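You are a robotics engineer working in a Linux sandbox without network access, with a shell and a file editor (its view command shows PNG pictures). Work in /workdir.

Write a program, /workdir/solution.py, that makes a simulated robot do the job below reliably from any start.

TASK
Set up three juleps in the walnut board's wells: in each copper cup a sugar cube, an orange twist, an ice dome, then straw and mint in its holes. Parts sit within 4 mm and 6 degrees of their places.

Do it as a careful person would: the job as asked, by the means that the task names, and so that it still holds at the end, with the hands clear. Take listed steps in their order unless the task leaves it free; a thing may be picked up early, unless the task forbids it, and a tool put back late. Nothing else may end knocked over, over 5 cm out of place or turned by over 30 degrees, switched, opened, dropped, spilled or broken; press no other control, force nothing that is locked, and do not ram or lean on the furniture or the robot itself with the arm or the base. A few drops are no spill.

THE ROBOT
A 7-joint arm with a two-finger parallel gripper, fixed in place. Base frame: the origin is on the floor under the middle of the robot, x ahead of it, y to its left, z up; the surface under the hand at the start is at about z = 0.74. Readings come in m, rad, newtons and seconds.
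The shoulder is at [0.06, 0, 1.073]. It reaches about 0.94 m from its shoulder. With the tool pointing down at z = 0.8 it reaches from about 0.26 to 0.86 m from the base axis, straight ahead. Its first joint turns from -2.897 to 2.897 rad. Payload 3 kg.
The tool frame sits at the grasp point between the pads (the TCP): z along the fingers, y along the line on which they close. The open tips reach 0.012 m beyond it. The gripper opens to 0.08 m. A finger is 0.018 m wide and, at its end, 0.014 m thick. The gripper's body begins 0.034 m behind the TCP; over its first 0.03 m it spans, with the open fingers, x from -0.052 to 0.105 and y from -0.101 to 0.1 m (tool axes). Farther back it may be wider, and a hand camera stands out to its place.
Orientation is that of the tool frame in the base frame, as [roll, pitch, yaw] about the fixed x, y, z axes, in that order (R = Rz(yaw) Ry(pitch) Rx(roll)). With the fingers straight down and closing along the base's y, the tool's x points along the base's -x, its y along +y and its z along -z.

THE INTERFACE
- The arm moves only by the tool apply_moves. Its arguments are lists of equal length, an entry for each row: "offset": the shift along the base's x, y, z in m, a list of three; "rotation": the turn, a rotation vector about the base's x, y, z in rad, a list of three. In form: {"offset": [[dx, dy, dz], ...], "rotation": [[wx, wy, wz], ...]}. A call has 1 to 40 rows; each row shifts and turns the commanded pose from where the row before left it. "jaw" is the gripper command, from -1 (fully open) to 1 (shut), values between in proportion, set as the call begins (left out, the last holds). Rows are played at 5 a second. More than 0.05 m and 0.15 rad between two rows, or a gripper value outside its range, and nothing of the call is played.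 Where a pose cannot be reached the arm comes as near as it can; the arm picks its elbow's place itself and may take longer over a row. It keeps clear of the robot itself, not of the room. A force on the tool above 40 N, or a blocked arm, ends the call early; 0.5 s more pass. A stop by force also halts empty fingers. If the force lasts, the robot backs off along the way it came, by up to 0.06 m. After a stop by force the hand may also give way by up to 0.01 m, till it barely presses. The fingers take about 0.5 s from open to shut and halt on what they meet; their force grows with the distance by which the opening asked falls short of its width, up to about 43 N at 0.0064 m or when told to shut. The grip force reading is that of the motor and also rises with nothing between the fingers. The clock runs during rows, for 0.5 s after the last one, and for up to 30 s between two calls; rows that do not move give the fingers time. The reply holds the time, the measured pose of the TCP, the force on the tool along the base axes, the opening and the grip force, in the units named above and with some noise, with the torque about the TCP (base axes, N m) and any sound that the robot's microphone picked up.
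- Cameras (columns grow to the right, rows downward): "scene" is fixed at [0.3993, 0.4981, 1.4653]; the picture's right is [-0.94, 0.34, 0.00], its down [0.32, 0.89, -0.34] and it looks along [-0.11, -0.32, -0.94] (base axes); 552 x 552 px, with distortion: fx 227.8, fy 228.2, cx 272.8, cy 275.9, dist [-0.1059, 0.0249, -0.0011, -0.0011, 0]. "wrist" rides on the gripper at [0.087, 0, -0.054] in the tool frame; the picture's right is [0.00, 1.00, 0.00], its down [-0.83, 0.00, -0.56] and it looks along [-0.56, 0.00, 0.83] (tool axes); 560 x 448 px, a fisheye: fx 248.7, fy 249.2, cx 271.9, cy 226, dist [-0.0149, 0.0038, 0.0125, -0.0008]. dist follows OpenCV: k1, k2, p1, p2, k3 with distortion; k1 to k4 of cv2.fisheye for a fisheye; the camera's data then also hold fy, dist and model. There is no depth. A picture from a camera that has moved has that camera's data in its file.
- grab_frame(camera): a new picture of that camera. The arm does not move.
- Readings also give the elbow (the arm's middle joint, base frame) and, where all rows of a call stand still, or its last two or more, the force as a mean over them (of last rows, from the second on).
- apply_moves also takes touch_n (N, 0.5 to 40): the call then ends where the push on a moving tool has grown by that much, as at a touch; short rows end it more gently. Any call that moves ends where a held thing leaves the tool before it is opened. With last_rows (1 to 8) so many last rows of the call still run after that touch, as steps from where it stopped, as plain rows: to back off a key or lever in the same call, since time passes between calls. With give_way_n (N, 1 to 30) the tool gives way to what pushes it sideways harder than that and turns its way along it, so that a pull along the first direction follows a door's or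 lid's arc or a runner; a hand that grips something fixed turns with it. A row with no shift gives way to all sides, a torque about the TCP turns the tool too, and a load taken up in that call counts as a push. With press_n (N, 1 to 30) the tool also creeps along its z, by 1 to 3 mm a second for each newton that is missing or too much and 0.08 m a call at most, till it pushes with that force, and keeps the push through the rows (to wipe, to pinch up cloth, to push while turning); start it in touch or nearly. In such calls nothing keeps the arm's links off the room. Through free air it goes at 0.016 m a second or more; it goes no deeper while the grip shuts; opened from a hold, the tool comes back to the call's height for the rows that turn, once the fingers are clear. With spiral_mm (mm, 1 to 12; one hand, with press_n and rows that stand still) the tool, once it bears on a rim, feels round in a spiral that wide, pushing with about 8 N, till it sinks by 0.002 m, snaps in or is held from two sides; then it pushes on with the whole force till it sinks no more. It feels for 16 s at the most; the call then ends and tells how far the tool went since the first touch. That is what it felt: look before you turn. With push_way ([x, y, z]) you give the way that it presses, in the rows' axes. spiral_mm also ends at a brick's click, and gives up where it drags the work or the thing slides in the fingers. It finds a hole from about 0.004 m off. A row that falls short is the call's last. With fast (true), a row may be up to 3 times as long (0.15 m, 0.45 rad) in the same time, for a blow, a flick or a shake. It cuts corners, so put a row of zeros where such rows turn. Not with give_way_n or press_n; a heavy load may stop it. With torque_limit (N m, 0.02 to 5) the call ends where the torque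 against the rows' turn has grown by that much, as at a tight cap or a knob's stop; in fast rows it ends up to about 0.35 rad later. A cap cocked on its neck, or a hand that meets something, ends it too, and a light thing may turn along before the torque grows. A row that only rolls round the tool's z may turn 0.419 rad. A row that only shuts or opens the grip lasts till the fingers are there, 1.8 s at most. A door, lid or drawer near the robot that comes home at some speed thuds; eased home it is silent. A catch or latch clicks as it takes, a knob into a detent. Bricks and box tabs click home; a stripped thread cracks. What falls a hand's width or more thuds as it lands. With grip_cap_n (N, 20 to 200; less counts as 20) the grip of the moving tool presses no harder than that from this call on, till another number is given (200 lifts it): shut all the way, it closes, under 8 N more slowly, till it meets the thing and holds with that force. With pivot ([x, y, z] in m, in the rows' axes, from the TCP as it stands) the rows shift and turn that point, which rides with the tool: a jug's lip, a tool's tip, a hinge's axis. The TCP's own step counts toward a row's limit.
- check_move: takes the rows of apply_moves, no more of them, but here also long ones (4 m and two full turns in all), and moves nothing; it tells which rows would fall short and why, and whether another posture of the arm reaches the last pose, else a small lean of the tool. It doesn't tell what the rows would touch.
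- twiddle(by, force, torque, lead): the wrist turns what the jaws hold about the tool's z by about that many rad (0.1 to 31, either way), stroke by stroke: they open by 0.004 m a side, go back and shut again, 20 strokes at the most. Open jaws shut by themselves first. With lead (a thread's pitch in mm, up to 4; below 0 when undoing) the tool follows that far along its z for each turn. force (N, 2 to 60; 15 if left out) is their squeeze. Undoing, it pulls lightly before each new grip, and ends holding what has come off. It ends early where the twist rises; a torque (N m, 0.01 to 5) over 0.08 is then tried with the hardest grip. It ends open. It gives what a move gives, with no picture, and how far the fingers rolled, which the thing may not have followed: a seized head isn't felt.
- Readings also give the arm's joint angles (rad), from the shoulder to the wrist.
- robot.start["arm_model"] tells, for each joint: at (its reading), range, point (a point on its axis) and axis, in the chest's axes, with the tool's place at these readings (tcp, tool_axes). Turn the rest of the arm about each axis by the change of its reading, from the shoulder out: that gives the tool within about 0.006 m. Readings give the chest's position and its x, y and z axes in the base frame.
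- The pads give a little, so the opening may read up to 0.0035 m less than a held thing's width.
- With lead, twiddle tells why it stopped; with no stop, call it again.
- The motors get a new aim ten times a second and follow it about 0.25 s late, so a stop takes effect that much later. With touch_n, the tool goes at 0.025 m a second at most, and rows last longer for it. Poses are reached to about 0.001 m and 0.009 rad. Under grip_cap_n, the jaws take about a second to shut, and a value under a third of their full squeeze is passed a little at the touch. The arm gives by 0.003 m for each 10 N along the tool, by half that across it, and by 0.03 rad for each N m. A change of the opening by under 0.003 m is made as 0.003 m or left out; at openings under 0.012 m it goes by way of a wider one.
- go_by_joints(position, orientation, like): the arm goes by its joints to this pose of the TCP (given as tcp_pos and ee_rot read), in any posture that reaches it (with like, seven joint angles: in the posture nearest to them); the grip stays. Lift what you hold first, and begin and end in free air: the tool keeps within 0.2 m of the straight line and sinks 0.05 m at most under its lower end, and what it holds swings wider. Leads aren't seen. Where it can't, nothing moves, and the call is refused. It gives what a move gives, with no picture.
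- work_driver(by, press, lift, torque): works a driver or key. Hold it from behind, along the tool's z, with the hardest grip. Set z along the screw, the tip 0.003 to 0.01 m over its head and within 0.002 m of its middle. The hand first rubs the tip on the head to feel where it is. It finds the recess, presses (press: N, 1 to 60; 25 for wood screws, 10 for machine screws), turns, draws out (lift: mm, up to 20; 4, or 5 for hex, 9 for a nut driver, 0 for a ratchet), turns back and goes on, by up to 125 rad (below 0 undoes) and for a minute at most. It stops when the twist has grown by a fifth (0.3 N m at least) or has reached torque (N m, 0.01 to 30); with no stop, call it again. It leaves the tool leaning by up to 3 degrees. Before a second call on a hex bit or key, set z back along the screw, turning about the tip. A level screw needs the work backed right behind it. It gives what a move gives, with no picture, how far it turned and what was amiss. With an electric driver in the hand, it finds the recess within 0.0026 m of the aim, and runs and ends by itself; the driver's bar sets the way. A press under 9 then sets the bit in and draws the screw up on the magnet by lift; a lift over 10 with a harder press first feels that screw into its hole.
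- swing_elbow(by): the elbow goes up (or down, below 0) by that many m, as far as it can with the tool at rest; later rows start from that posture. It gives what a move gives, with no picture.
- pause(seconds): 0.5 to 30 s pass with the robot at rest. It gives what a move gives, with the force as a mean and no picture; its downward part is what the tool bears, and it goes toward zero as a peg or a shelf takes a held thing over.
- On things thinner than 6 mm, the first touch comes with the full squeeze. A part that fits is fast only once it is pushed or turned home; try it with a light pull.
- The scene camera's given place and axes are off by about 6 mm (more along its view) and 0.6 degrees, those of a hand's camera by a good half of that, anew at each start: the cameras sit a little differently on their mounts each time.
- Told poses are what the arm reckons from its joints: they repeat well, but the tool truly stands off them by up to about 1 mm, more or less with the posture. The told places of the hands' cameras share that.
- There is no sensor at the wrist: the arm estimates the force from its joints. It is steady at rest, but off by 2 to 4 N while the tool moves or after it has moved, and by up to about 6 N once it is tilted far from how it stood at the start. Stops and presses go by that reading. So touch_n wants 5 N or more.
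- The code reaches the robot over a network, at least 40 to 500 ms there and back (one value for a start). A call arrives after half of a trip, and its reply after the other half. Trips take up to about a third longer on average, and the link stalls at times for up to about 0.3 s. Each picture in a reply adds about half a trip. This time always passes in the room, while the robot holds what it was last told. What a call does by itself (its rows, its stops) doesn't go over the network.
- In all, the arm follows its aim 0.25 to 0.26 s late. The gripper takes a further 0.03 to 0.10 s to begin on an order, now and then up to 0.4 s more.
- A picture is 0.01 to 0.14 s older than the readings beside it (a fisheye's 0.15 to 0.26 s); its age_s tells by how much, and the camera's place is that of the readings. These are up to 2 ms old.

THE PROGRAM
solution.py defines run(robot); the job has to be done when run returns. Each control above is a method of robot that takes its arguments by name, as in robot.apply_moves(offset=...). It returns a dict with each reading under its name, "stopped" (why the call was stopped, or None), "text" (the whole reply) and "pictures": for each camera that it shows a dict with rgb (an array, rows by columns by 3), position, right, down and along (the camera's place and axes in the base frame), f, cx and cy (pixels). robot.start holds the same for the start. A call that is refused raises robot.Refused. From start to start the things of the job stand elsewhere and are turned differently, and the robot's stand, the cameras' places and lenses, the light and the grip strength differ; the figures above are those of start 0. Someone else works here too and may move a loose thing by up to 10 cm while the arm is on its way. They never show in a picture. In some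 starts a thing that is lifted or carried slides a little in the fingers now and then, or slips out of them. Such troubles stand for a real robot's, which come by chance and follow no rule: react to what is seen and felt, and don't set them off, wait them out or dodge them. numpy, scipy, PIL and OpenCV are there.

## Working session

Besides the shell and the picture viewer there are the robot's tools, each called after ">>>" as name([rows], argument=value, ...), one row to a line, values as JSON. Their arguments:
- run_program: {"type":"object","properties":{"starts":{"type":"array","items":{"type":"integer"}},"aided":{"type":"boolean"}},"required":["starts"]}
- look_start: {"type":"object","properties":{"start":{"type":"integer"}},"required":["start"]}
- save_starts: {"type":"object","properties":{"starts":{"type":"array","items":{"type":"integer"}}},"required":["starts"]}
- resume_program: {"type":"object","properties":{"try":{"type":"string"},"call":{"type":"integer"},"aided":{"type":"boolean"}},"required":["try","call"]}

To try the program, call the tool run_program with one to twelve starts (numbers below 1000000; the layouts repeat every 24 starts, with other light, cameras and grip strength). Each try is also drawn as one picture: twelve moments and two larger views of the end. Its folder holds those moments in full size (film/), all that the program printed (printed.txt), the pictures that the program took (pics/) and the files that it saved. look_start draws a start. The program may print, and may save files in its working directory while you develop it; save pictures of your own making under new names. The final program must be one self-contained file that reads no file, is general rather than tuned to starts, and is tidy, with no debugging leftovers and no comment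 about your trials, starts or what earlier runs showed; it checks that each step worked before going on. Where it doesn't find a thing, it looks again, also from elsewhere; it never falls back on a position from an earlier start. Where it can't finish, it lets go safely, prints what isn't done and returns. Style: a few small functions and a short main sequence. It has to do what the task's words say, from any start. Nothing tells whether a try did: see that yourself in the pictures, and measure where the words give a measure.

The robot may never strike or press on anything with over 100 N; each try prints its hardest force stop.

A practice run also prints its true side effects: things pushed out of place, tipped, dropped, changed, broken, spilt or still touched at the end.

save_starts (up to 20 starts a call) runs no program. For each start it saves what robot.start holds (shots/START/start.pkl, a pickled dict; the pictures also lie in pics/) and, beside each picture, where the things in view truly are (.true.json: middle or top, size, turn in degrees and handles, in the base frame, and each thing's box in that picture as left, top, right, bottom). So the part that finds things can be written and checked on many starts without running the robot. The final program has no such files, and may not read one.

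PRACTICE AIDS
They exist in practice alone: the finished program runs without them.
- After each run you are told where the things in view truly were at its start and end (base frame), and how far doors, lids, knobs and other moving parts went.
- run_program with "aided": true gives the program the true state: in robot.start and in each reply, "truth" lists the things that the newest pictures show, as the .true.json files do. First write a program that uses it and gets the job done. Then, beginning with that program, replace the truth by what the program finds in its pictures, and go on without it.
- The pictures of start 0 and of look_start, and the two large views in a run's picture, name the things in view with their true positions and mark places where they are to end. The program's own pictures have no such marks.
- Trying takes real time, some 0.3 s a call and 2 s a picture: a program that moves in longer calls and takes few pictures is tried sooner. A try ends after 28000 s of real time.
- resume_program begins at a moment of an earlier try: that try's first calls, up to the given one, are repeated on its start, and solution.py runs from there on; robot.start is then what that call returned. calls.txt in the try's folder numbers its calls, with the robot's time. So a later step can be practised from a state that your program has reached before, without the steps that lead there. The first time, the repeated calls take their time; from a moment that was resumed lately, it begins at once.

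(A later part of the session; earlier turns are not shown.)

```bash
cd /workdir; cat src/i_hand.py src/j_count.py
```

```text
# ------------------------------------------------------------------ moving, looking and gripping

class Trouble(Exception):
    """Something that keeps a step from going as planned."""


class Missing(Trouble):
    """A trouble that another go at the step wouldn't mend."""


class Hand(Arm):
    """The arm with its camera and its load. It keeps clear of what its relief holds."""

    def __init__(self, robot):
        super().__init__(robot)
        self.mount, self.white, self.relief = np.zeros(6), None, None
        self.load = self.held = self.span = None
        self.sights, self.dice = [], np.random.default_rng(0)

    def shape(self):
        """Points on the hand and its load, in the tool frame."""
        load = [self.held(skin(self.load.kind, 0.004))] if self.load else []
        return np.vstack([hand_skin(self.width)] + load)

    def headroom(self, pose, shape):
        return self.relief.headroom(pose(shape)) if self.relief else 0.0

    def holds(self, kind):
        """A straw is held too lightly for the grip force to tell; the camera checks on that."""
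        return abs(self.width - self.span) < 0.004 and (self.squeeze > 3 or kind is STRAW)

    def check_load(self):
        if self.load and not self.holds(self.load.kind):
            raise Trouble(f"the {self.load.kind.name} slipped from the fingers")

    def go(self, *poses, **options):
        arrived = self.move(*poses, **options)
        self.check_load()
        if not arrived:
            raise Trouble("the arm was stopped on its way")

    def within_reach(self, pose):
        """The pose, drawn towards the middle of the arm's range as far as it has to be."""
        way = heading(self.joints.azimuth(pose.p)) * np.sign(0.55 - apart(pose.p, self.joints.shoulder))
        nearer = (pose.shifted(pull * way) for pull in np.arange(0, 0.3, 0.015))
        return next((near for near in nearer if self.joints.solve(near) is not None), pose)

    def clearance(self, shape, *poses):
        """The level at which the tool passes over everything from pose to pose, and how far that lifts it at most."""
        path = [poses[0]] + [step for start, end in zip(poses, poses[1:]) for step in self.steps(start, end, 0.015)]
        rises = np.maximum([self.headroom(pose, shape) for pose in path], 0.0)
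        return max(rises + [pose.p[2] for pose in path]), rises.max()

    def go_round(self, goal):
        """Goes half the way to a pose, so that the load passes beside tall things rather than over them."""
        shape, way = thinned(self.shape(), 0.012), self.steps(self.aim, goal, 0.015)
        half = way[len(way) // 2]
        direct = self.clearance(shape, self.aim, goal)[0]
        if direct > max(self.aim.p[2], goal.p[2]) + 0.015:
            vias = [half.shifted(far * aside) for far in (0.07, 0.14, 0.21) for aside in circle(8)]
            options = [(self.clearance(shape, self.aim, via, goal)[0] + 0.1 * apart(via.p, half.p), via) for via in vias]
            for cost, via in sorted(options, key=lambda option: option[0]):
                if cost < direct and self.joints.solve(via) is not None:
                    return self.pass_over(via.shifted(UP * max(self.headroom(via, self.shape()), 0.0)))

    def pass_over(self, goal):
        """Goes to a pose, over whatever stands in the way; tells whether the joints could follow."""
        (level, rise), way = self.clearance(self.shape(), self.aim, goal), []
        if rise > 0.001:
            way = [self.within_reach(Pose(at_height(end.p, level), end.R)) for end in (self.aim, self.aim, goal, goal)]
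        arrived = self.move(*way, goal, goal, goal, goal)
        self.check_load()
        if self.stopped:
            raise Missing("the arm met something on its way")
        return arrived

    def aloft(self, pose):
        """A pose like this one, high over the counter and at an easy reach."""
        return self.within_reach(Pose(at_height(self.joints.shoulder, 1.09) + 0.47 * heading(self.joints.azimuth(pose.p)),
                                      pose.R))

    def unwind(self, goal):
        """Rises, straightening a wrist that has flipped over, and takes a fresh posture high over the goal."""
        self.pass_over(self.aloft(self.aim))
        for _ in range(8):
            if self.pose.p[2] > 0.99:
                return self.by_joints(self.aloft(goal))
            self.move(Pose(self.pose.p + 0.05 * UP, self.joints.forward(np.r_[self.q[:5], max(self.q[5], -0.2), self.q[6]])[1]))

    def travel(self, goal):
        """Goes to a pose, and unwinds the arm where it has wound itself up on the way."""
        if self.load and self.load.kind is CUP:
            self.go_round(goal)
        if not self.pass_over(goal) or self.joints.wound_up(self.q):
            self.unwind(goal)
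            if not self.pass_over(goal):
                raise Trouble("the arm couldn't get to a place")

    def frame(self):
        self.rest()
        self.check_load()
        data = self.robot.grab_frame(camera="wrist")["pictures"]["wrist"]
        self.sights.append((self.pose.R, told_axes(data)))
        return data, self.pose, self.width

    def snap(self):
        """A picture, with the tool's pose as the camera's data tell it, which is finer than the arm's reading.
        It also keeps track of a straw, which slides easily between the fingers."""
        data, pose, width = self.frame()
        tool = Pose(pose.p, told_axes(data).T @ tool_from_camera(self.sights)[0])
        picture = Picture(data, tool, width, self.mount, self.white)
        if self.load and self.load.kind is STRAW:
            self.held = self.held.backed(-slide_of(picture, tool @ self.held))
        return picture

    def level(self, axes):
        """Rocks the wrist until it comes to rest along these axes, more exactly than it can be told to."""
        goal = Pose(self.aim.p, tool_from_camera(self.sights)[1] @ axes)
        for slack in np.linspace(0.0008, 0.002, 50):
            if (np.linalg.norm(self.pose.R[:, 2] - goal.R[:, 2]) < slack + 0.0004
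                    and np.linalg.norm(self.snap().tool.R[:, 2] - axes[:, 2]) < slack):
                return
            self.go(Pose(goal.p, turn(self.dice.uniform(-0.04, 0.04, 3)) @ goal.R), goal)

    def settle(self, goal, slack=0.0004):
        """Nudges the load until its foot stands over the goal's, making up for the play in the joints."""
        for allowed in np.linspace(slack, 2 * slack, 16):
            miss = goal.p - (self.pose @ self.held).p
            if np.hypot(*miss[:2]) < allowed:
                return
            self.go(self.aim.shifted(np.clip(0.8 * miss, -0.002, 0.002) * [1, 1, 0]))

    def viewpoint(self, lens, yaw, tilt):
        """The pose that takes the camera to a place, or as near as the arm and the things on the counter let it."""
        azimuth, shape = self.joints.azimuth(lens), self.shape()
        yaw = azimuth + np.clip(0.8 + wrap(yaw - azimuth - 0.8), -1.85, 3.45)
        way = heading(azimuth) * np.sign(0.55 - apart(lens, self.joints.shoulder))
        for pull, lean in product(np.arange(0, 0.3, 0.02), (0.0, 0.15, 0.3)):
            R = turn(lean * np.cross(UP, way)) @ facing(yaw, tilt)
            pose = Pose(lens + pull * way - R @ LENS, R)
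            pose = pose.shifted(UP * max(self.headroom(pose, shape), 0.0))
            if self.joints.solve(pose) is not None:
                return pose
        return self.aim

    def look(self, lens, yaw, tilt=0.0):
        self.travel(self.viewpoint(lens, yaw, tilt))
        return self.snap()

    def look_round(self, spot, yaw, height=0.16, spread=0.3):
        """Three pictures of a spot from above, facing along yaw unless another way gets nearer."""
        best = (np.inf, [])
        for aside in (0.0, 0.5 * np.pi, -0.5 * np.pi, np.pi):
            lenses = spot + height * (UP + spread * np.array([[-1.1, 1, 0], [-1.1, -1, 0], [0.4, 0, 0]])
                                      @ turn((yaw + aside) * UP).T)
            poses = [self.viewpoint(lens, yaw + aside, -0.15) for lens in lenses]
            miss = sum(2 * apart(pose(LENS), lens) + 0.5 * (pose(LENS) - lens)[2] for pose, lens in zip(poses, lenses))
            best = min(best, (miss + 0.01 * abs(aside), poses), key=lambda option: option[0])
            if best[0] < 0.03:
                break
        pictures = []
        for pose in best[1]:
            self.travel(pose)
            pictures.append(self.snap())
        return pictures

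    def firmness(self):
        """The grip force, as the mean of a few readings."""
        readings = []
        for _ in range(4):
            self.play(self.aim)
            readings.append(self.squeeze)
        return np.mean(readings)

    def pinch_lightly(self, kind):
        """The jaws stop only roughly where asked, and would crush a straw if asked for less than its width.
        So they close to about that width until they happen to bite, and the bite lasts through a small lift."""
        here = self.aim
        for spare in np.r_[np.linspace(0.0004, 0.0001, 30), np.linspace(0.0001, 0.0, 15)]:
            self.open(kind.pinch + spare, rows=5)
            if self.squeeze > 0.9 and self.firmness() > 1.3:
                self.go(here.shifted(0.004 * UP))
                if self.firmness() > 1.1:
                    self.go(here)
                    return True
                self.go(here)
            elif self.width < kind.width - 0.0008:
                return False
            self.open(self.dice.uniform(0.013, kind.opening))
        return False

    def pinch_leaves(self):
        """Leaves give way under a firm grip, so the jaws close a little farther each time until they hold them.
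        They may bite as they meet a crown aslant: there they don't open between the steps, and let go at a bite."""
        aslant = self.span < MINT.width - 0.0006
        shortfalls = np.arange(-0.0037, 0.009, 0.0031) if aslant else np.arange(0.0023, 0.0095, 0.0009)
        for width in min(self.span + 0.0025, MINT.width) - shortfalls:
            self.open(width, rows=3 if aslant else 4)
            if self.width < width - 0.0015:
                break
            if self.squeeze > 5 and self.firmness() > 7:
                return True
            if not aslant:
                self.open(width + 0.005)
        return False

    def grip(self, part, grasp):
        """Closes on a part and works out how it sits between the pads."""
        self.span = girth(part, self.pose)
        if part.kind is STRAW:
            caught = self.pinch_lightly(STRAW)
        elif part.kind is MINT:
            caught = self.pinch_leaves()
        else:
            self.open(part.kind.pinch + self.span - part.kind.width)
            self.play(self.aim)
            caught = self.holds(part.kind)
        if not caught:
            raise Trouble(f"the fingers missed the {part.kind.name}")
        off = self.snap().tool.inverse() @ part.pose @ grasp
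        self.load, self.span = part, self.width
        self.held = Pose(off.p * [1, 0, 1], turn(turn_vector(off.R) * [0, 1, 0])) @ grasp.inverse()

    def release(self):
        """Lets go, and draws the fingers back. A stalk is first loosened, so that it can't fall sideways."""
        part, self.load = self.load, None
        part.pose = self.pose @ self.held
        if part.kind is MINT:
            self.open(self.width + 0.003, rows=4)
        self.open(parting(part.kind))
        self.go(self.aim, self.aim.backed(0.04), stride=0.015)


# ------------------------------------------------------------------ knowing the counter

class Counter:
    """The board, the parts that lie loose, and those that have been put in their places."""
    REACH = 0.45  # of the area round the centre that is surveyed; the hand follows no part beyond it

    def __init__(self, hand, middle, far):
        self.hand, self.middle, self.far = hand, middle, far
        self.centre = middle - 0.1 * heading(far) - 0.03 * heading(far + np.pi / 2)
        self.board, self.loose, self.placed = None, [], [{}, {}, {}]
        self.planner = None

    def things(self, *but):
        placed = [part for well in self.placed for part in well.values()]
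        return [part for part in [self.board, *self.loose, *placed] if part not in but]

    def lying_stalks(self):
        return [part for part in self.loose if part.kind is MINT and part.way[2] < 0.9]

    def refresh(self):
        self.hand.relief.stand(self.things(self.hand.load))

    def host(self, kind, well):
        """What carries a part of this kind, or None while that is missing."""
        return self.board if kind is CUP else self.placed[well].get(DOME if kind in (STRAW, MINT) else CUP)

    def dome_at(self, spot):
        return next((well[DOME] for well in self.placed if DOME in well and apart(well[DOME].foot, spot) < 0.03), None)

    def place(self, kind, well):
        """Where a part belongs on the board."""
        stack = {CUP, kind, DOME} if kind in (STRAW, MINT) else {CUP, kind}
        return self.board.pose @ Pose(np.sum([part.seat for part in stack], 0) + [(well - 1) * WELL_PITCH, 0, 0], np.eye(3))

    def seat(self, kind, well):
        """Where a part has to go, the way that what carries it has come to stand."""
        host, place = self.host(kind, well), self.place(kind, well)
        if host.kind is DOME:
            return Pose(host.pose(kind.seat), turn(host.yaw * UP))
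        if kind is TWIST:  # it has to fall clear of the wall and the cube; its tail puts its middle right of its coil's
            cube = self.placed[well].get(CUBE)
            near = self.floor(well).inverse()(cube.foot)[1] - CUBE.seat[1] if cube else 0.0
            place = place.shifted(place.R @ [-0.0014, np.clip(near / 2 - 0.001, -0.0014, 0.0), 0.0])
        return place if kind is CUP else place.shifted(0.7 * at_height(host.foot - self.place(CUP, well).p, 0.0))

    def floor(self, well):
        """The middle of a cup's floor, with the board's axes."""
        return Pose(at_height(self.placed[well][CUP].foot, self.place(CUBE, well).p[2]), self.board.pose.R)

    def contents(self, well, pictures):
        """The cube and twist that have been put into a cup, as far as the pictures show them there."""
        parts = [fit_in_cup(kind, pictures, self.floor(well)) for kind in (CUBE, TWIST) if kind in self.placed[well]]
        return [part for part in parts if part.quality > 0.5]

    def plan(self, part, seat, host=None, *gone):
        """The cost of taking a part to a seat, the grasp, and the turn of the seat that goes with it."""
        open_host = host if part.kind in (CUBE, TWIST, DOME) else None
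        return self.planner.grasp(part, seat, self.things(part, *gone), self.things(part, open_host, *gone))

    def choose(self, options, part):
        """The cost of the best of the tool's poses at a part, and the grasp that it makes."""
        cost, pose = self.planner.among(self.things(part)).best(options, part.kind.opening)
        return cost, pose and part.pose.inverse() @ pose

    def count(self, kind):
        return sum(part.kind is kind for part in self.things())

    def note(self, kind, pictures, middle, reach):
        """Replaces what was known of a kind's loose parts round a place by what the pictures show."""
        def add(parts, spacing):
            for part in parts:
                gaps = [np.linalg.norm(part.middle - other.middle) for other in self.things() if other.kind is kind]
                if len(gaps) < 3 and min(gaps, default=1.0) > spacing and apart(part.middle, self.centre) < self.REACH + 0.05:
                    self.loose.append(part.face(self.far - np.pi / 2) if kind.turns != ROUND and not part.fallen else part)

        self.loose = [part for part in self.loose if part.kind is not kind or apart(part.middle, middle) >= reach]
        add(find(kind, pictures, middle, reach), 0.015)
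        if kind in (CUP, DOME) and self.count(kind) < 3:
            add(find_dropped(kind, pictures, middle, reach), 0.05)

    def look_about(self, kinds, spot):
        """Looks for the loose parts of these kinds round a place, and all over for a cup or dome, which may have rolled."""
        self.hand.open(0.06)
        pictures = self.hand.look_round(at_height(spot, COUNTER), self.hand.joints.split(self.hand.aim)[1], 0.28)
        for kind in kinds:
            self.note(kind, pictures, spot, 0.17)
            if kind in (CUP, DOME) and self.count(kind) < 3:
                self.search([kind], self.sweep(-0.08))
        self.refresh()

    def follow_board(self):
        """Measures the board anew. If it has been shifted, so has all that stands on it."""
        self.hand.open(0.06)
        pictures = [picture for side in (-1, 1) for picture in
                    self.hand.look_round(self.board.pose([0.05 * side, 0, 0]), self.far + 0.7 * side, 0.26)]
        for board in find(BOARD, pictures, self.board.foot, 0.12):
            shift = board.face(self.board.yaw).pose @ self.board.pose.inverse()
            if max(apart(shift(end), end) for end in self.board.pose(np.outer([-1, 1], [WELL_PITCH, 0, 0]))) > 0.001:
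                for part in self.things(*self.loose):
                    part.pose = shift @ part.pose
        self.refresh()

    def sweep(self, shift=0.0):
        """Pictures of the whole working area, taken in rows."""
        far, left = heading(self.far), heading(self.far + np.pi / 2)
        rows = ((-0.21, np.linspace(0.32, -0.38, 11), 0.0), (-0.03, np.linspace(-0.38, 0.32, 11), 0.0),
                (0.1, np.linspace(0.26, -0.3, 9), np.pi))
        return [self.hand.look(self.middle + (depth + shift + 0.02 * (-1) ** k) * far + side * left + 1.07 * UP,
                               self.far + yaw, -0.25)
                for depth, sides, yaw in rows for k, side in enumerate(sides)]

    def search(self, kinds, pictures):
        for kind in kinds:
            self.note(kind, pictures, self.centre, self.REACH)


def overview(hand, shift):
    """Frames from high over the counter, all round the front of the robot."""
    frames = []
    for azimuth, radius, yaw in ((-0.1, 0.42, 0), (0.15, 0.55, 0.7), (0.4, 0.45, 0), (0.6, 0.58, -0.7),
                                 (0.85, 0.45, 0), (1.05, 0.58, 0.7), (1.35, 0.45, 0)):
        lens = at_height(hand.joints.shoulder, 1.14) + (radius + shift) * heading(azimuth)
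        hand.travel(hand.viewpoint(lens, azimuth + yaw, -0.15))
        frames.append(hand.frame())
    return frames


def survey(hand):
    """Measures the camera's mount, then finds the parts and all that stands round them."""
    for shift in (0.0, 0.06, -0.05):
        frames = overview(hand, shift)
        hand.white = white_of([frame[0] for frame in frames])
        pictures = [Picture(*frame, hand.mount, hand.white) for frame in frames]
        hand.mount = calibrate(pictures)
        domes = np.array([dome.foot for dome in find(DOME, pictures, np.array([0.45, 0.3, 0.0]), 0.55)[:3]])
        if len(domes) >= 2:
            break
    else:
        raise Trouble("the ice domes are nowhere to be seen")
    middle = at_height(domes.mean(0), 0.0)
    row = np.linalg.svd((domes - domes.mean(0))[:, :2])[2][0]
    counter = Counter(hand, middle, bearing(middle) + wrap(bearing(row) + np.pi / 2 - bearing(middle), np.pi))
    for shift in (0.0, -0.05):
        pictures = counter.sweep(shift)
        boards = find(BOARD, pictures, middle - 0.12 * heading(counter.far), 0.4)
        if boards:
            break
    else:
        raise Trouble("the board is nowhere to be seen")
    counter.board = boards[0].face(counter.far - np.pi / 2)
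    counter.search(KINDS[1:], pictures)
    hand.relief = Relief(surfaces(pictures), plain_marble(pictures, middle), counter.things(), middle,
                         heading(counter.far))
    counter.planner = Planner(hand.joints, hand.relief)
    return counter
```

```bash
cd /workdir; cat src/f_stick.py src/b_arm.py
```

```text
# ------------------------------------------------------------------ finding straws and stalks

def leaf(picture):
    return ramp(np.minimum(-1.5 * picture.red - 0.6 * picture.blue, -0.9 * picture.blue + 0.05), 0.08, 0.32)


def soot(picture):
    return ramp(picture.light, -0.5, -1.15) * ramp(picture.red, 0.3, 0.15)


def thin(layer):
    """What is left of a layer without its broad patches."""
    return cv2.morphologyEx(layer, cv2.MORPH_TOPHAT, cv2.getStructuringElement(cv2.MORPH_ELLIPSE, (19, 19)))


def agreed_points(pictures, layers, middle, reach):
    """Points in the room on which the marked pixels of several pictures agree."""
    rng, cloud, levels = np.random.default_rng(0), [], COUNTER + np.arange(0.001, 0.14, 0.002)
    wide = [cv2.dilate(layer, np.ones((2, 2))) for layer in layers]
    for picture, layer in zip(pictures, layers):
        smooth = cv2.GaussianBlur(layer, (0, 0), 1.5)
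        crest = (smooth >= cv2.dilate(smooth, np.ones((1, 3)))) | (smooth >= cv2.dilate(smooth, np.ones((3, 1))))
        pixels = np.argwhere(crest & (layer > 0.5) & (picture.free > 0))[:, ::-1]
        if len(pixels):
            ground = picture.on_level(pixels, COUNTER + 0.03)
            pixels = pixels[np.maximum(np.abs(ground - middle)[:, :2].max(1) - reach,
                                       np.linalg.norm(ground - picture.place, axis=1) - 0.5) < 0.03]
        if len(pixels):
            pixels = rng.permutation(pixels)[:700]
            rays = picture.rays(pixels)[:, None]
            points = picture.place + rays * (levels[:, None] - picture.place[2]) / rays[..., 2:]
            others = [k for k, other in enumerate(pictures) if other is not picture]
            support = blend([pictures[k] for k in others], [wide[k] for k in others], points)
            cloud.append(points[np.arange(len(points)), support.argmax(1)][support.max(1) > 0.45])
    return np.vstack(cloud + [np.zeros((0, 3))])


def straight_runs(cloud, most=8):
    """Stretches of a stick's length that a cloud covers well, as their middle and direction."""
    rng, runs, cloud = np.random.default_rng(0), [], thinned(cloud, 0.002)
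    while len(cloud) > 10 and len(runs) < most:
        best = (0, None)
        for a in cloud[rng.integers(len(cloud), size=150)]:
            near = cloud[np.linalg.norm(cloud - a, axis=1) < 0.1] - a
            ways = unit(rng.permutation(near[np.linalg.norm(near, axis=1) > 0.03])[:30])
            along = ways @ near.T
            close = (near ** 2).sum(1) - along ** 2 < 0.0025 ** 2
            for k in np.argsort(-close.sum(1))[:6]:
                covered = len(np.unique(np.round(along[k, close[k]] / 0.004)))
                if covered > best[0]:
                    best = (covered, near[close[k]] + a)
        if best[0] < 9:
            break
        middle = best[1].mean(0)
        way = np.linalg.svd(best[1] - middle, full_matrices=False)[2][0]
        runs.append((middle, way))
        along = (cloud - middle) @ way
        cloud = cloud[(np.linalg.norm(cloud - middle - np.outer(along, way), axis=1) > 0.007) | (abs(along) > 0.1)]
    return runs


def fit_line(pictures, layers, start, end, radius):
    """Fits a stretch of a stick to the stripes that it makes in the pictures; tells the share that was met."""
    share = 0.0
    for reach in (0.005, 0.003):
        way, steps = unit(end - start), np.linspace(0, 1, 24)[:, None]
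        points, span, marks = start + steps * (end - start), np.arange(-40, 41) * (reach + 2 * radius) / 40, []
        stripe = np.where(np.abs(span) < radius, 1.0, -1.0)[np.abs(span) < 2 * radius]
        for picture, layer in zip(pictures, layers):
            across = unit(np.cross(way, points - picture.place))
            pixels, weight = picture.view_of(points[:, None] + span[:, None] * across[:, None])
            slant = np.linalg.norm(np.cross(way, unit(points - picture.place)), axis=1)
            match = ndimage.correlate1d(picture.at(layer, pixels), 2 * stripe / len(stripe), mode="nearest")
            match[:, np.abs(span) > reach] = -1.0
            crest = np.maximum(match - 0.7 * match.max(1, keepdims=True), 0.0) + 1e-9
            spot = points + across * (crest @ span / crest.sum(1))[:, None]
            normal = unit(np.cross(way, spot - picture.place))
            marks.append(np.c_[steps, normal, (normal * spot).sum(1), weight.min(1) * slant ** 2, match.max(1)])
        marks = np.vstack(marks)
        step, normal, level = marks[:, :1], marks[:, 1:4], marks[:, 4]
        weight, clear = marks[:, 5] / (marks[:, 5].max() + 1e-9), ramp(marks[:, 6], 0.15, 0.45)
        rows = np.c_[(1 - step) * normal, step * normal]
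        ends = prior = np.r_[start, end]
        for _ in range(8):
            gap = (rows @ ends - level) / 0.0006
            trust = weight * clear / (1 + gap ** 2)
            ends = prior + np.linalg.solve((rows.T * trust) @ rows + 0.01 * np.eye(6), (rows.T * trust) @ (level - rows @ prior))
        start, end = ends[:3], ends[3:]
        share = (weight * clear * (np.abs(gap) < 2)).sum() / (weight.sum() + 1e-9)
    return start, end, share


def line_end(pictures, layers, guess, way, reach):
    """Where a stripe that runs along way stops, near the guess, and how sharply."""
    span = np.arange(-reach, reach, 0.0004)
    profile = blend(pictures, layers, guess + np.outer(span, way))
    drop = -ndimage.gaussian_filter1d(profile, 5.0, order=1, mode="nearest")
    return guess + span[drop.argmax()] * way, drop.max() * 12.5


def fit_mint(pictures, middle, way):
    """The stalk whose stem runs through middle."""
    layers, span = [leaf(p) for p in pictures], np.arange(-0.11, 0.11, 0.002)
    line = middle + np.outer(span, way)
    green = [ramp(-1.5 * p.red - 0.6 * p.blue, 0.12, 0.3) for p in pictures]
    bulk = ndimage.gaussian_filter1d(blend(pictures, green, line[:, None] + ring_round(way, 0.007)).mean(1), 2.5)
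    core, options = blend(pictures, layers, line), []
    for side in (1, -1):
        behind = side * (span[:, None] - span)
        stem = (behind > 0.015) & (behind < CROWN)
        score = np.minimum(bulk, 0.6) + 0.2 * bulk + (stem * (core - bulk)).sum(1) / 47
        options.append((score.max(), side, score.argmax()))
    _, side, at = max(options)
    low, high, share = fit_line(pictures, layers, line[at] - 0.1 * side * way, line[at] - 0.022 * side * way, STEM_RADIUS)
    way = unit(high - low)
    foot, sharp = line_end(pictures, layers, low - 0.011 * way, -way, 0.008)
    if sharp < 0.3:
        foot = low + (0.1 - CROWN) * way
    grounded = min(foot[2], (foot + CROWN * way)[2] - 0.012) < COUNTER + 0.03
    return Part(MINT, foot, bearing(way), way, quality=share * (bulk[at] > 0.3) * grounded)


def find_mint(pictures, middle, reach):
    cloud = agreed_points(pictures, [thin(leaf(p)) for p in pictures], middle, reach + 0.06)
    return sure([fit_mint(pictures, *run) for run in straight_runs(cloud)], 0.42)


def fit_straw(pictures, middle, way):
    """The straw that runs through middle, measured from its upper end."""
    layers, way = [soot(p) for p in pictures], way * np.sign(way[2] + 1e-9)
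    low, high, _ = fit_line(pictures, layers, middle - 0.025 * way, middle + 0.025 * way, STRAW_RADIUS)
    way = unit(high - low)
    line = (low + high) / 2 + np.outer(np.arange(-0.02, 0.11, 0.002), way)
    stripe = blend(pictures, layers, line) - blend(pictures, layers, line[:, None] + ring_round(way, 0.009)).mean(1)
    top = line[np.argmax(np.cumsum(stripe - 0.25))]
    low, high, share = fit_line(pictures, layers, top - 0.08 * way, top - 0.008 * way, STRAW_RADIUS)
    way = unit(high - low)
    top, _ = line_end(pictures, layers, high + 0.008 * way, way, 0.012)
    foot = top - STICK * way
    if way[2] > 0.95 and abs(foot[2] - COUNTER - 0.012) < 0.014:
        return Part(STRAW, foot + (COUNTER + 0.006 - foot[2]) * way, way=way, quality=share)
    return Part(STRAW, foot, way=way, quality=0.0)


def find_straws(pictures, middle, reach):
    cloud = agreed_points(pictures, [thin(soot(p)) for p in pictures], middle, reach)
    return sure([fit_straw(pictures, *run) for run in straight_runs(cloud[cloud[:, 2] > COUNTER + 0.04], 12)], 0.6)


def stain(kind, picture):
    return leaf(picture) if kind is MINT else soot(picture)


def fit_planted(kind, pictures, seat):
    """The straw or stalk that stands in a dome's hole."""
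    layers = [stain(kind, picture) for picture in pictures]
    rises = np.linspace(0.006, 0.034 if kind is MINT else 0.062, 8)[:, None]
    trials = np.stack(np.meshgrid(*[np.linspace(-1, 1, count) for count in (7, 7, 1, 13, 13, 1)]), -1).reshape(-1, 1, 6)
    lines = seat + HOLE_DEPTH * UP + trials[..., :3] * [0.0045, 0.0045, 0] + rises * (UP + trials[..., 3:] * [0.16, 0.16, 0])
    line = lines[blend(pictures, [cv2.GaussianBlur(layer, (0, 0), 2) for layer in layers], lines).mean(1).argmax()]
    low, high, share = fit_line(pictures, layers, line[0], line[-1], kind.outline[0][1])
    way = unit(high - low)
    return Part(kind, low + way * (seat[2] - low[2]) / way[2], way=way, quality=share)


def straw_end(picture, guess, way, reach):
    """How far beyond the guess a straw that runs along way ends, and how sharply that end stands out."""
    span = np.linspace(-reach, reach, 61)
    pixels = picture.pixels(guess + np.outer([-0.001, 0, 0.001], picture.tool.R[:, 1])[:, None] + np.outer(span, way))
    gray = picture.at(picture.gray, pixels).mean(0, keepdims=True)
    return steepest(gray, span)[0][0], steepest(np.log(gray + 0.05), span)[1][0]


def slide_of(picture, pose):
    """How far a straw that was held at this pose has slid up between the fingers, as far as its upper end shows."""
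    top, way = pose(STICK * UP), pose.R[:, 2]
    sight = top - picture.place
    top = top - STRAW_RADIUS * np.sign(sight @ way) * unit(sight - way * (sight @ way))
    slide, sharp = straw_end(picture, top, way, 0.012)
    row = top + (slide - 0.002) * way + np.outer([-0.006, 0, 0.006], picture.tool.R[:, 1])
    left, middle, right = picture.at(picture.gray, picture.pixels(row))
    return slide if sharp > 750 and (slide < 0.003 or min(left, right) > 1.4 * middle) else 0.0


def fit_held(picture, kind, pose):
    """The straw or stalk that hangs from the fingers about at this pose, measured by its free end."""
    layers, radius = [stain(kind, picture)], kind.outline[0][1]
    length = pose.inverse()(picture.tool.p)[2]
    low, high, share = fit_line([picture], layers, pose(0.008 * UP), pose((length - 0.03) * UP), radius)
    way = unit(high - low)
    end, sharp = line_end([picture], layers, low - 0.008 * way, -way, 0.025)
    if kind is STRAW:
        end = end - way * straw_end(picture, end, -way, 0.02)[0]
    lens = picture.place + radius * unit(np.cross(way, np.cross(end - picture.place, way)))
    top, ray = high + 0.03 * way - lens, unit(end - picture.place)
    foot = lens + ray * (ray @ top + np.sqrt(max((ray @ top) ** 2 - top @ top + length ** 2, 0.0)))
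    return hung(kind, pose, foot, lens + top, share * (sharp > 0.3))


def still_shows(picture, part):
    """Tells whether a picture from just over a part shows it where it is thought to be."""
    kind = part.kind
    if kind in (STRAW, MINT):
        line = part.pose(np.outer(np.linspace(0.06, 0.115, 12), UP))
        return blend([picture], [cv2.dilate(stain(kind, picture), np.ones((7, 7)))], line).mean() > 0.5
    if part.fallen:
        return True
    seen, least = {CUP: lambda: (fit_cup([picture], part.pose(CUP_HEIGHT * UP)), 0.55),
                   DOME: lambda: (fit_dome([picture], part.pose(HOLE_HEIGHT * UP), part.yaw), 0.6),
                   CUBE: lambda: (fit_cube([picture], part.pose(CUBE_SIDE * UP)), 0.6),
                   TWIST: lambda: (fit_twist([picture], part.pose(TWIST_TOP * UP)), 0.35)}[kind]()
    return seen.quality > least and apart(seen.foot, part.foot) < 0.004


FINDERS = {BOARD.name: find_boards, CUP.name: find_cups, CUBE.name: find_cubes, TWIST.name: find_twists,
           DOME.name: find_domes, STRAW.name: find_straws, MINT.name: find_mint}


def find(kind, pictures, middle, reach, **where):
    """The things of a kind that the pictures show within reach of a place, the best seen first."""
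    return [part for part in FINDERS[kind.name](pictures, middle, reach, **where) if apart(part.middle, middle) < reach]


# ------------------------------------------------------------------ the arm

class Kinematics:
    """The arm's joints, to tell beforehand which poses it can reach."""

    def __init__(self, start):
        model = start["arm_model"]
        chest = np.array(start["chest position"])
        self.zero = np.array(model["at"])
        self.limits = np.array(model["range"])
        self.points = np.array(model["point"]) + chest
        self.axes = unit(model["axis"])
        self.tcp = np.array(model["tcp"]) + chest
        self.tool = Rotation.from_euler("xyz", start["ee_rot"]).as_matrix()
        self.shoulder = self.points[0]

    def forward(self, q):
        R, t, points, axes = np.eye(3), np.zeros(3), [], []
        for point, axis, angle in zip(self.points, self.axes, q - self.zero):
            points.append(R @ point + t)
            axes.append(R @ axis)
            R = R @ turn(axis * angle)
            t = points[-1] - R @ point
        return R @ self.tcp + t, R @ self.tool, np.array(points), np.array(axes)

    def azimuth(self, p):
        return bearing(p - self.shoulder)

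    def split(self, pose):
        """A tool orientation as its lean from straight down and a yaw within the last joint's range."""
        lean = swing(-UP, pose.R[:, 2])
        yaw = bearing(-(turn(-lean) @ pose.R)[:, 0])
        middle = self.azimuth(pose.p) - self.limits[6].mean()
        return lean, middle + wrap(yaw - middle)

    def swivel(self, q):
        """How far the elbow is swung aside from its highest place."""
        shoulder, elbow, wrist = self.forward(q)[2][[0, 3, 4]]
        normal = unit(np.cross(wrist - shoulder, elbow - shoulder))
        return np.arcsin(abs(normal[2]) / np.hypot(*unit(wrist - shoulder)[:2]) / 1.001)

    def wound_up(self, q):
        """Tells whether the elbow is swung far aside, the shoulder near its stop, or the wrist flipped over."""
        return self.swivel(q) > 0.5 or abs(q[0]) > 2.6 or (q[5] < 0 and abs(q[4]) > 1)

    @staticmethod
    def unease(q):
        """A cost for an elbow that is stretched or folded, and for a wrist so straight that it may flip over."""
        return 2 * ramp(q[3], 0.8, 0.5) + 2 * ramp(q[3], 2.7, 3.0) + 2 * ramp(q[5], 0.25, -0.1)

    def forearm(self, q):
        """Points round the forearm, which bends to one side between its two ends."""
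        _, _, points, axes = self.forward(q)
        rim = circle(16) @ turn(swing(UP, axes[5])).T
        sections = ((0.0, -0.045, 0.13, 0.054), (0.04, 0.05, 0.125, 0.044), (0.08, 0.04, 0.115, 0.042),
                    (0.12, 0.0, 0.1, 0.046), (0.16, -0.05, 0.085, 0.055), (0.21, -0.055, 0.06, 0.055))
        return np.vstack([points[4] - back * axes[4] + side * axes[5] + radius * rim
                          for back, first, last, radius in sections for side in np.arange(first, last + 0.006, 0.012)])

    def solve(self, pose):
        """Elbow-up joint angles for a pose, or None where it lies out of easy reach."""
        low, high = self.limits[:, 0] + 0.06, self.limits[:, 1] - 0.06
        low[[2, 3, 5]], high[2] = (-0.1, 0.56, -0.2), 0.1
        azimuth = self.azimuth(pose.p)
        q = np.array([azimuth, 0.4, 0.0, 1.9, 0.0, 0.8, azimuth - self.split(pose)[1]])
        for _ in range(60):
            q = np.clip(q, low, high)
            here, axes_now, points, axes = self.forward(q)
            error = np.r_[pose.p - here, 0.3 * turn_vector(pose.R @ axes_now.T)]
            if np.linalg.norm(error) < 5e-4:
                return q
            J = np.vstack([np.cross(axes, here - points).T, 0.3 * axes.T])
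            step = J.T @ np.linalg.solve(J @ J.T + 2e-4 * np.eye(6), error)
            J[:, ((q <= low) & (step < 0)) | ((q >= high) & (step > 0))] = 0.0
            step = J.T @ np.linalg.solve(J @ J.T + 2e-4 * np.eye(6), error)
            q = q + step * min(1.0, 0.4 / (np.abs(step).max() + 1e-9))
        return None


class Arm:
    """Moves the tool to absolute poses and keeps the newest readings."""

    def __init__(self, robot):
        self.robot = robot
        self.joints = Kinematics(robot.start)
        self.read(robot.start)
        self.aim, self.resting = self.pose, False

    def read(self, reply):
        self.pose = Pose(np.array(reply["tcp_pos"]), Rotation.from_euler("xyz", reply["ee_rot"]).as_matrix())
        self.q, self.stopped = np.array(reply["joint angles"]), reply.get("stopped")
        self.width, self.squeeze = reply["grip_width"], reply["finger_force"]

    def steps(self, start, end, stride):
        """Poses from start to end, near enough to each other to be rows."""
        (lean0, yaw0), (lean1, yaw1) = self.joints.split(start), self.joints.split(end)
        angle = np.linalg.norm(lean1 - lean0) + abs(yaw1 - yaw0)
        count = int(np.ceil(max(np.linalg.norm(end.p - start.p) / stride, angle / 0.14, 1)))
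        return [Pose(start.p + (end.p - start.p) * s,
                     turn(lean0 + (lean1 - lean0) * s) @ facing(yaw0 + (yaw1 - yaw0) * s))
                for s in np.arange(1, count + 1) / count]

    def miss(self):
        """How far the tool stands from its aim, a turn of a tenth of a radian counting as a centimetre."""
        return max(np.linalg.norm(self.pose.p - self.aim.p), 0.1 * np.linalg.norm(turn_vector(self.pose.R @ self.aim.R.T)))

    def play(self, *poses, stride=0.04, **options):
        """Sends the rows that lead through the poses; tells whether they all ran."""
        path = [self.aim]
        for pose in poses:
            path += self.steps(path[-1], pose, stride)
        self.resting = len(poses) > 2 and poses[-1] is poses[-3]
        for first in range(0, len(path) - 1, 40):
            part = path[first:first + 41]
            self.read(self.robot.apply_moves(
                offset=[(b.p - a.p).tolist() for a, b in zip(part, part[1:])],
                rotation=[turn_vector(b.R @ a.R.T).tolist() for a, b in zip(part, part[1:])], **options))
            self.aim = part[-1]
            if self.stopped or self.miss() > 0.012:
                self.aim, self.resting = self.pose, False
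                return False
        return True

    def move(self, *poses, **options):
        """Goes through the poses, making up for a small shortfall; tells whether the last one was reached."""
        for _ in range(3):
            if not self.play(*poses, **options):
                return False
            if self.miss() < 0.002:
                return True
            self.aim, poses = self.pose, poses[-1:]
        return False

    def feel(self, *poses):
        """Goes slowly through the poses; tells whether it got there without touching anything."""
        return self.play(*poses, touch_n=6)

    def rest(self):
        if not self.resting:
            self.play(self.aim, self.aim, self.aim)

    def open(self, width, rows=2):
        self.play(*[self.aim] * rows, jaw=float(np.clip(1 - width / 0.04, -1, 1)), grip_cap_n=20)
        self.resting = False

    def by_joints(self, pose):
        """Goes to a pose in free air and takes the elbow-up posture there."""
        like = self.joints.solve(pose)
        if like is not None:
            with suppress(self.robot.Refused):
                self.read(self.robot.go_by_joints(position=pose.p.tolist(), like=like.tolist(),
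                                                  orientation=Rotation.from_matrix(pose.R).as_euler("xyz").tolist()))
                self.aim, self.resting = self.pose, False

    def raise_elbow(self):
        if self.joints.swivel(self.q) > 0.15:
            with suppress(self.robot.Refused):
                self.read(self.robot.swing_elbow(by=0.2))
                self.move(self.aim)
```

```bash
cd /workdir; cat t188.py; cat t190.py; cat lg.sh lr.sh sm.sh; cat exp/log.py
```

```text
from dev import *
old_end=straw_end
def new_end(picture, guess, way, reach):
    span = np.linspace(-reach, reach, 61)
    pixels = picture.pixels(guess + np.outer(np.linspace(-0.004, 0.004, 17), picture.tool.R[:, 1])[:, None] + np.outer(span, way))
    gray = ndimage.maximum_filter1d(picture.at(picture.gray, pixels), 9, axis=0)[4:-4].min(0, keepdims=True)
    return steepest(gray, span)[0][0], steepest(np.log(gray + 0.05), span)[1][0]
import dev
rows=[]
for d in sorted(glob.glob('runs/063_start*')+glob.glob('runs/059_start*')+glob.glob('runs/055_start*')+glob.glob('runs/051_start*')):
    try: r=Run(d[5:])
    except Exception as e: continue
    for f in r.F:
        if f['load']=='straw':
            pic=r.pic(f); held=Pose(*f['held']); pose=pic.tool@held
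            T=[t for t in f['truth'] if 'straw' in t['name'] and 'block' not in t['name']]
            if not T: continue
            t=min(T,key=lambda t:np.linalg.norm(t['centre']-pose(STICK/2*UP))); off=t['centre']-pose(STICK/2*UP)
            if np.linalg.norm(off)>0.011: continue
            out=[]
            for fn in (old_end,new_end):
                dev.straw_end=fn; out.append(dev.slide_of(pic,pose)*1e3)
            rows.append((d[5:],f['call'],off@pose.R[:,2]*1e3,*out))
A=np.array([x[2:] for x in rows]); print(len(A))
for k in (1,2):
    m=A[:,k]!=0; e=(A[:,k]-A[:,0])[m]; print(m.mean(),np.median(e),np.percentile(np.abs(e-np.median(e)),[50,90,99,100]))
for x in rows:
    if max(abs(x[3]-x[2]),abs(x[4]-x[2]))>2.2 or abs(x[2])>2.5: print(x[0],x[1],np.round(x[2:],1))
from dev import *
r=Run('063_start166')
last=None
for f in r.F:
    for t in f['truth']:
        if 'mint' in t['name'] and t['centre'][1]<-0.1:
            k=(tuple(np.round(t['centre'],3)),t['tilt'])
            if k!=last: print(f['call'],k,t['yaw']); last=k
P=[r.pic(f) for f in r.F if not f['step']][-31:]
for p in find(MINT,P,np.array([0.6,0,0]),0.45): print(p.foot*1e3,p.way,p.quality)
for lo,hi in ((410,414),(417,421),(614,618)):
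    P=[r.pic(f) for f in r.F if lo<=f['call']<=hi]
    print(lo,[(p.foot*1e3,p.way,p.quality) for p in find(MINT,P,np.array([0.74,-0.15,0]),0.1)])
d,parts=scene(22)
print([(p.foot*1e3,p.way) for p in parts if p.kind is MINT])
K=Kinematics(r.L['start']); rel=relief_of(r)
for c in (1216,1225):
    c=r.L['calls'][c]; q=np.array(c['joint angles']); print(q,c['ee_rot'],K.swivel(q)); pts=K.forearm(q); h=rel.fixed[rel.cells(pts)]; print((pts[:,2]-h).min(),pts[(pts[:,2]-h).argmin()],pts[:,0].max(),K.forward(q)[2][3:])
im=np.clip((rel.fixed-COUNTER)*800,0,255)[...,None]*np.ones(3)
cy,cx=rel.cells(pts); im[cy,cx]=[255,0,0]
save('a.png',im[150:650,150:650])
#!/bin/bash
# usage: lg.sh run_dir [from-pattern] [to-pattern]
sed -e 's/stopped in row \([0-9]*\): the force on the tool changed.*as the tool got/touch r\1/; s/; the commanded pose is now the measured one//; s/TRUE vs seat: true-est/T/; s/true-est/t-e/; s/  */ /g; s/\[ /[/g' runs/$1/log.txt | awk '{$2="";print}' | awk '{k=$0; sub(/^[0-9]+ +/,"",k); if(k!=p)print; p=k}' | cut -c1-170
#!/bin/bash
# usage: lr.sh run from to  (call numbers)
./lg.sh $1 | awk -v a=$2 -v b=$3 '$1>=a && $1<=b' | grep -v -E "CALL swing|settle|  level " | sed -e 's/ level \[.*//; s/thread_in/thr/; s/measure_load/ml/'
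#!/bin/bash
# usage: sm.sh run  -> per start: troubles and last inspection per part
for d in runs/$1_start*; do n=$(basename $d); echo "== $n $(grep END $d/log.txt | awk '{print $1,"calls",$5,"s"}')"
python3 - $d/log.txt <<'P'
import sys,re,collections
step=None; out=collections.OrderedDict(); seen={}; t0={}
for l in open(sys.argv[1]):
    w=l.split()
    if len(w)<3: continue
    if w[2]=='FIT': step=w[-2][:5]+w[-1]; out.setdefault(step,[]); t0[step]=w[0]
    elif w[2]=='PRINT':
        t=' '.join(w[3:]); t=re.sub(r'\b(a|an|the|copper|sugar|orange|ice|stalk) ','',t)[:26]; out.setdefault(step,[]).append('%s:%s'%(w[0],t))
    elif w[2]=='inspect':
        m=re.search(r'true-est \[(.*?)\] yaw (\S+) tilt (\d+)',l)
        if m:
            v=[float(x) for x in m.group(1).split()]; e=sum(x*x for x in v)**.5; y=0 if step[:3] in('cup','str','sta') or 'straw' in l else abs(float(m.group(2)))
            out[step].append('(%.1f %d %s%s)'%(e,y,m.group(3),' X' if e>4 or y>6 or int(m.group(3))>6 else ''))
        else: out[step].append('(?)')
    elif w[2]=='see':
        m=re.search(r'true-est \[(.*?)\] yaw (\S+) tilt (\d+) err \[(.*?)\] (\S+)',l)
        if m:
            v=[float(x) for x in m.group(4).split()]; e=sum(x*x for x in v)**.5; tl=int(m.group(3)); tl=abs((tl+45)%90-45) if w[4]=='cube' else tl
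            seen.setdefault(step,{})[w[4]]='(%s %.1f %d %d%s)'%(w[4][0],e,abs(float(m.group(5))),tl,' X' if e>3.5 or abs(float(m.group(5)))>5.5 or tl>5 else '')
    elif 'Traceback' in l: out.setdefault(step,[]).append('CRASH')
    elif w[2]=='laid': out[step].append('laid')
    elif w[2]=='poke': out[step].append('poke')
    elif w[2]=='UNWIND' and step: pass
    elif w[2]=='CAUGHT': out[step].append('c')
for k,v in out.items():
    if k in seen: v=v+[''.join(seen[k].values())]
    if len(v)!=1 or 'X' in v[0] or v[0][0]!='(':
        r=[]
        for x in v:
            key=x.split(':')[-1]
            if r and r[-1][1]==key: r[-1][2]+=1
            else: r.append([x,key,1])
        print('  ',k,'@'+t0.get(k,''),' '.join(x+('*%d'%n if n>1 else '') for x,_,n in r)[:330])
P
done


# ---------------------------------------------------------------- development log
import pickle, sys, traceback, time
np.set_printoptions(linewidth=200, suppress=True, precision=1)
LOG = dict(frames=[], events=[], calls=[], tag=[], truth={})
_out = open('log.txt', 'w')
def say(*a):
    _print('%4d %6.1f' % (len(LOG['calls']), LOG['calls'][-1]['time_s'] if LOG['calls'] else 0), *a, file=_out, flush=True)
_print = print
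def print(*a):
    say('PRINT', *a)
NAMES = {'copper cup': 'cup', 'sugar cube': 'cube', 'orange twist': 'twist', 'ice dome': 'dome', 'straw': 'straw', 'mint stalk': 'mint', 'walnut board': 'board'}
def true_of(part, at=None):
    at = part.middle if at is None else at
    T = [t for t in LOG.get('T', []) if NAMES[part.kind.name] in t['name'] and 'block' not in t['name']]
    return min(T, key=lambda t: np.linalg.norm(t['centre'] - at), default=None)
def versus(part):
    t = true_of(part)
    if t is None: return 'no truth'
    return 'true-est %s yaw %.0f tilt %d' % ((t['centre'] - part.middle) * 1e3, np.degrees(wrap(np.radians(t['yaw']) - part.yaw, 2 * np.pi / part.kind.turns)), t['tilt'])
class Spy:
    def __init__(s, robot): s.r = robot; s.start = robot.start; s.Refused = robot.Refused
    def __getattr__(s, name):
        f = getattr(s.r, name)
        def call(**k):
            r = f(**k)
            LOG['calls'].append({**{q: r.get(q) for q in ('time_s', 'tcp_pos', 'ee_rot', 'contact_force', 'grip_width', 'finger_force', 'stopped', 'joint angles', 'sound')}, 'name': name, 'tag': '/'.join(LOG['tag'])})
            if r.get('time_s') is None: LOG['calls'][-1]['time_s'] = LOG['calls'][-2]['time_s']
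            if name == 'grab_frame': LOG['T'] = r.get('truth', [])
            if r.get('stopped'): say('STOP', '/'.join(LOG['tag']), r['stopped'][:150], r.get('contact_force'), r.get('tcp_pos'))
            if name not in ('grab_frame', 'apply_moves'): say('CALL', name, r['text'][:100].replace('\n', ' '))
            elif 'short' in r['text']: say('SHORT', '/'.join(LOG['tag']), r['text'][:160].replace('\n', ' '))
            if r.get('sound'): say('SOUND', r['sound'])
            return r
        return call
def traced(name, after=None, owner=None):
    f = getattr(owner, name) if owner else globals()[name]
    def g(*a, **k):
        LOG['tag'].append(name)
        try: r = f(*a, **k)
        finally: LOG['tag'].pop()
        if after: after(r, *a, **k)
        return r
    setattr(owner, name, g) if owner else globals().__setitem__(name, g)
def _frame(r, hand):
    rec = dict(call=len(LOG['calls']), p=hand.pose.p, R=hand.pose.R, width=hand.width, tag='/'.join(LOG['tag']), truth=LOG['T'], step=LOG.get('step'),
               load=hand.load and hand.load.kind.name, held=hand.load and tuple(hand.held), cam={k: v for k, v in r[0].items() if k != 'rgb'})
    LOG['frames'].append(rec); LOG['mount'], LOG['white'] = hand.mount, hand.white
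    if hand.load:
        q = Part(hand.load.kind, [0, 0, 0]); q.pose = hand.pose @ hand.held; t = true_of(q)
        if t: say('   held', rec['tag'], 'off', (t['centre'] - q.middle) @ hand.pose.R * 1e3, 'tilt %d/%.0f' % (t['tilt'], np.degrees(np.arccos(min(q.way[2], 1)))), 'yaw %.0f' % np.degrees(wrap(np.radians(t['yaw']) - q.yaw, 2 * np.pi / q.kind.turns)), 'w %.1f f %.1f' % (hand.width * 1e3, hand.squeeze), 'level', turn_vector(q.pose.R @ turn(-q.yaw * UP))[:2] * 1e3 if q.way[2] > 0.99 else '')
def _inspect(r, counter, kind, well):
    seat = counter.place(kind, well); q = Part(kind, seat.p, bearing(seat.R[:, 0]))
    say('   inspect', kind.name, well, 'TRUE vs seat:', versus(q), '| seen', r and ('foot %s mid %s yaw %.1f tilt %.1f q %.2f' % ((r.foot - seat.p) @ seat.R * 1e3, (r.middle - q.middle) @ seat.R * 1e3, np.degrees(wrap(r.yaw - q.yaw, 2 * np.pi / kind.turns)), np.degrees(np.arccos(r.way[2])), r.quality)))
    LOG['events'].append(('inspect', len(LOG['frames']), kind.name, well, tuple(seat), true_of(q)))
def _survey(c, hand):
    say('survey mount', hand.mount * 1e3, [(NAMES[k.name], sum(p.kind is k for p in c.loose)) for k in KINDS[1:]], 'board %.0f' % np.degrees(wrap(c.board.yaw - c.far + np.pi / 2)))
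    LOG['counter'] = c
traced('frame', _frame, Hand)
traced('survey', _survey)
traced('inspect', _inspect)
traced('look_closely', lambda r, c, part, *a: say('   close', versus(part)))
traced('plan', lambda r, c, part, *a, **k: len(a) > 2 or say('   plan', part.middle * 1e3, '%.1f' % r[0], '' if r[1] is None else 'tilt %.2f' % np.arccos(-r[1].R[2, 2])), Counter)
traced('look_about', lambda r, c, kinds, spot: say('   about', [p.middle * 1e3 for p in c.loose if p.kind in kinds]), Counter)
traced('still_shows', lambda r, *a: r or say('   NOT THERE'))
traced('fit_held_cup', lambda r, pic, pose: say('   fit_cup q %.2f' % r.quality, 'moved', (r.foot - pose.p) @ pic.tool.R * 1e3, versus(r)))
def _level(r, h, axes): say('   level', (h.pose.R[:, 2] - axes[:, 2]) * 1e3, (told_axes(LOG['frames'][-1]['cam']).T @ tool_from_camera(h.sights)[0])[:, 2] * 1e3 - axes[:, 2] * 1e3)
traced('level', _level, Hand)
traced('settle', lambda r, h, goal, *a: say('   settle', (goal.p - (h.pose @ h.held).p)[:2] * 1e3), Hand)
traced('pinch_lightly', lambda r, h, *a: say('   pinch', r, h.width, h.squeeze), Hand)
traced('grip', None, Hand)
traced('fit_held', lambda r, pic, kind, pose: say('   fit_held q %.2f' % r.quality, 'moved', (r.foot - pose.p) @ pic.tool.R * 1e3, versus(r)))
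traced('choose', lambda r, c, o, part: say('   choose', part.middle * 1e3, '%.1f' % r[0], r[1] and r[1].inverse()(CROWN * UP) * 1e3), Counter)
traced('lay_out', lambda r, *a: say('   laid out'))
for _n in ('take', 'fetch', 'set_cup', 'set_dome', 'drop_in', 'thread_in', 'stand_up', 'recover', 'measure_load', 'put_back', 'reseat', 'set_down', 'set_upright'): traced(_n)
_fit = fit
def fit(counter, kind, well, least=0.0):
    LOG['step'] = (kind.name, well); say('FIT', 'again' if least else '', kind.name, well); return _fit(counter, kind, well, least)
_run = run
def run(robot):
    t = time.time()
    try: _run(Spy(robot))
    except Exception: say(traceback.format_exc()); _print('CRASH')
    say('END real %.0f' % (time.time() - t))
    c = LOG.pop('counter', None)
    if c: LOG.update(middle=c.middle, far=c.far, fixed=c.hand.relief.fixed, counter_map=c.hand.relief.counter, seats={(k.name, w): tuple(c.seat(k, w)) for k in KINDS[1:] for w in range(3) if c.host(k, w)})
    LOG['sights'] = c and c.hand.sights
    LOG['start'] = {k: v for k, v in robot.start.items() if k != 'pictures'}
    pickle.dump(LOG, open('log.pkl', 'wb'))
traced('fit_well', lambda r, pic, seat: say('   well', ((r.p - seat.p) @ pic.tool.R * 1e3)[:2]))
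traced('edge_in', lambda r, *a: r or say('   CAUGHT'))
traced('feel_in', lambda r, *a: r or say('   CAUGHT'))

def _contents(r, c, well, pictures):
    fl = c.floor(well)
    for p in r:
        pl = c.place(p.kind, well)
        say('   see', p.kind.name, 'q %.2f' % p.quality, versus(p), 'err', (p.foot - pl.p) @ pl.R[:, :2] * 1e3, '%.1f' % np.degrees(wrap(p.yaw - bearing(pl.R[:, 0]), 2 * np.pi / p.kind.turns)), 'lens', fl.inverse()(pictures[-1].place) * 1e3)
    LOG['events'].append(('see', len(LOG['frames']), len(pictures), tuple(fl), [(p.kind.name, tuple(p.pose), p.quality) for p in r], [t for t in LOG['T'] if apart(t['centre'], fl.p) < 0.03]))
traced('contents', _contents, Counter)
def _poke(r, hand, axes, floor, s, e):
    X = lambda z: '-' if z is None else '%.1f,%.1f' % (z.real * 1e3, z.imag * 1e3)
    say('   poke', X(s), X(e), 'did', X(r[0]), X(r[1]))
    LOG['events'].append(('poke', len(LOG['frames']), s, e, r, tuple(floor)))
traced('learn', lambda r, n, *a: say('   learn %.1f,%.1f +-%.1f' % (n.offsets.mean().real * 1e3, n.offsets.mean().imag * 1e3, n.offsets.std() * 1e3)), Nudger)
traced('unwind', lambda r, h, *a: say('   UNWIND'), Hand)
traced('poke', _poke)
traced('poker', lambda r, pl, stalk, seat: say('   poker', stalk.middle * 1e3, '%.1f' % r[0]), Planner)
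traced('nudge')
traced('rake', lambda r, c, stalk: say('   RAKED', stalk.middle * 1e3))
traced('raking', lambda r, pl, stalk: say('   raking', stalk.middle * 1e3, '%.1f' % r[0], r[1] and (r[1][-1] - r[1][0]) * 1e3), Planner)
traced('follow_board', lambda r, c: say('   board', versus(c.board)), Counter)
traced('dome_offset', lambda r, *a: say('   dome off', r[:2] * 1e3))
traced('slide_of', lambda r, *a: abs(r) > 0.0008 and say('   slide %.1f' % (r * 1e3)))
traced('pinch_leaves', lambda r, h, *a: say('   leaves', r, '%.1f %.1f' % (h.width * 1e3, h.squeeze)), Hand)
traced('search', lambda r, c, kinds, *a: len(kinds) > 1 or say('   searched', [(p.middle * 1e3, round(p.way[2], 2), round(p.quality, 2)) for p in c.loose if p.kind in kinds]), Counter)
```

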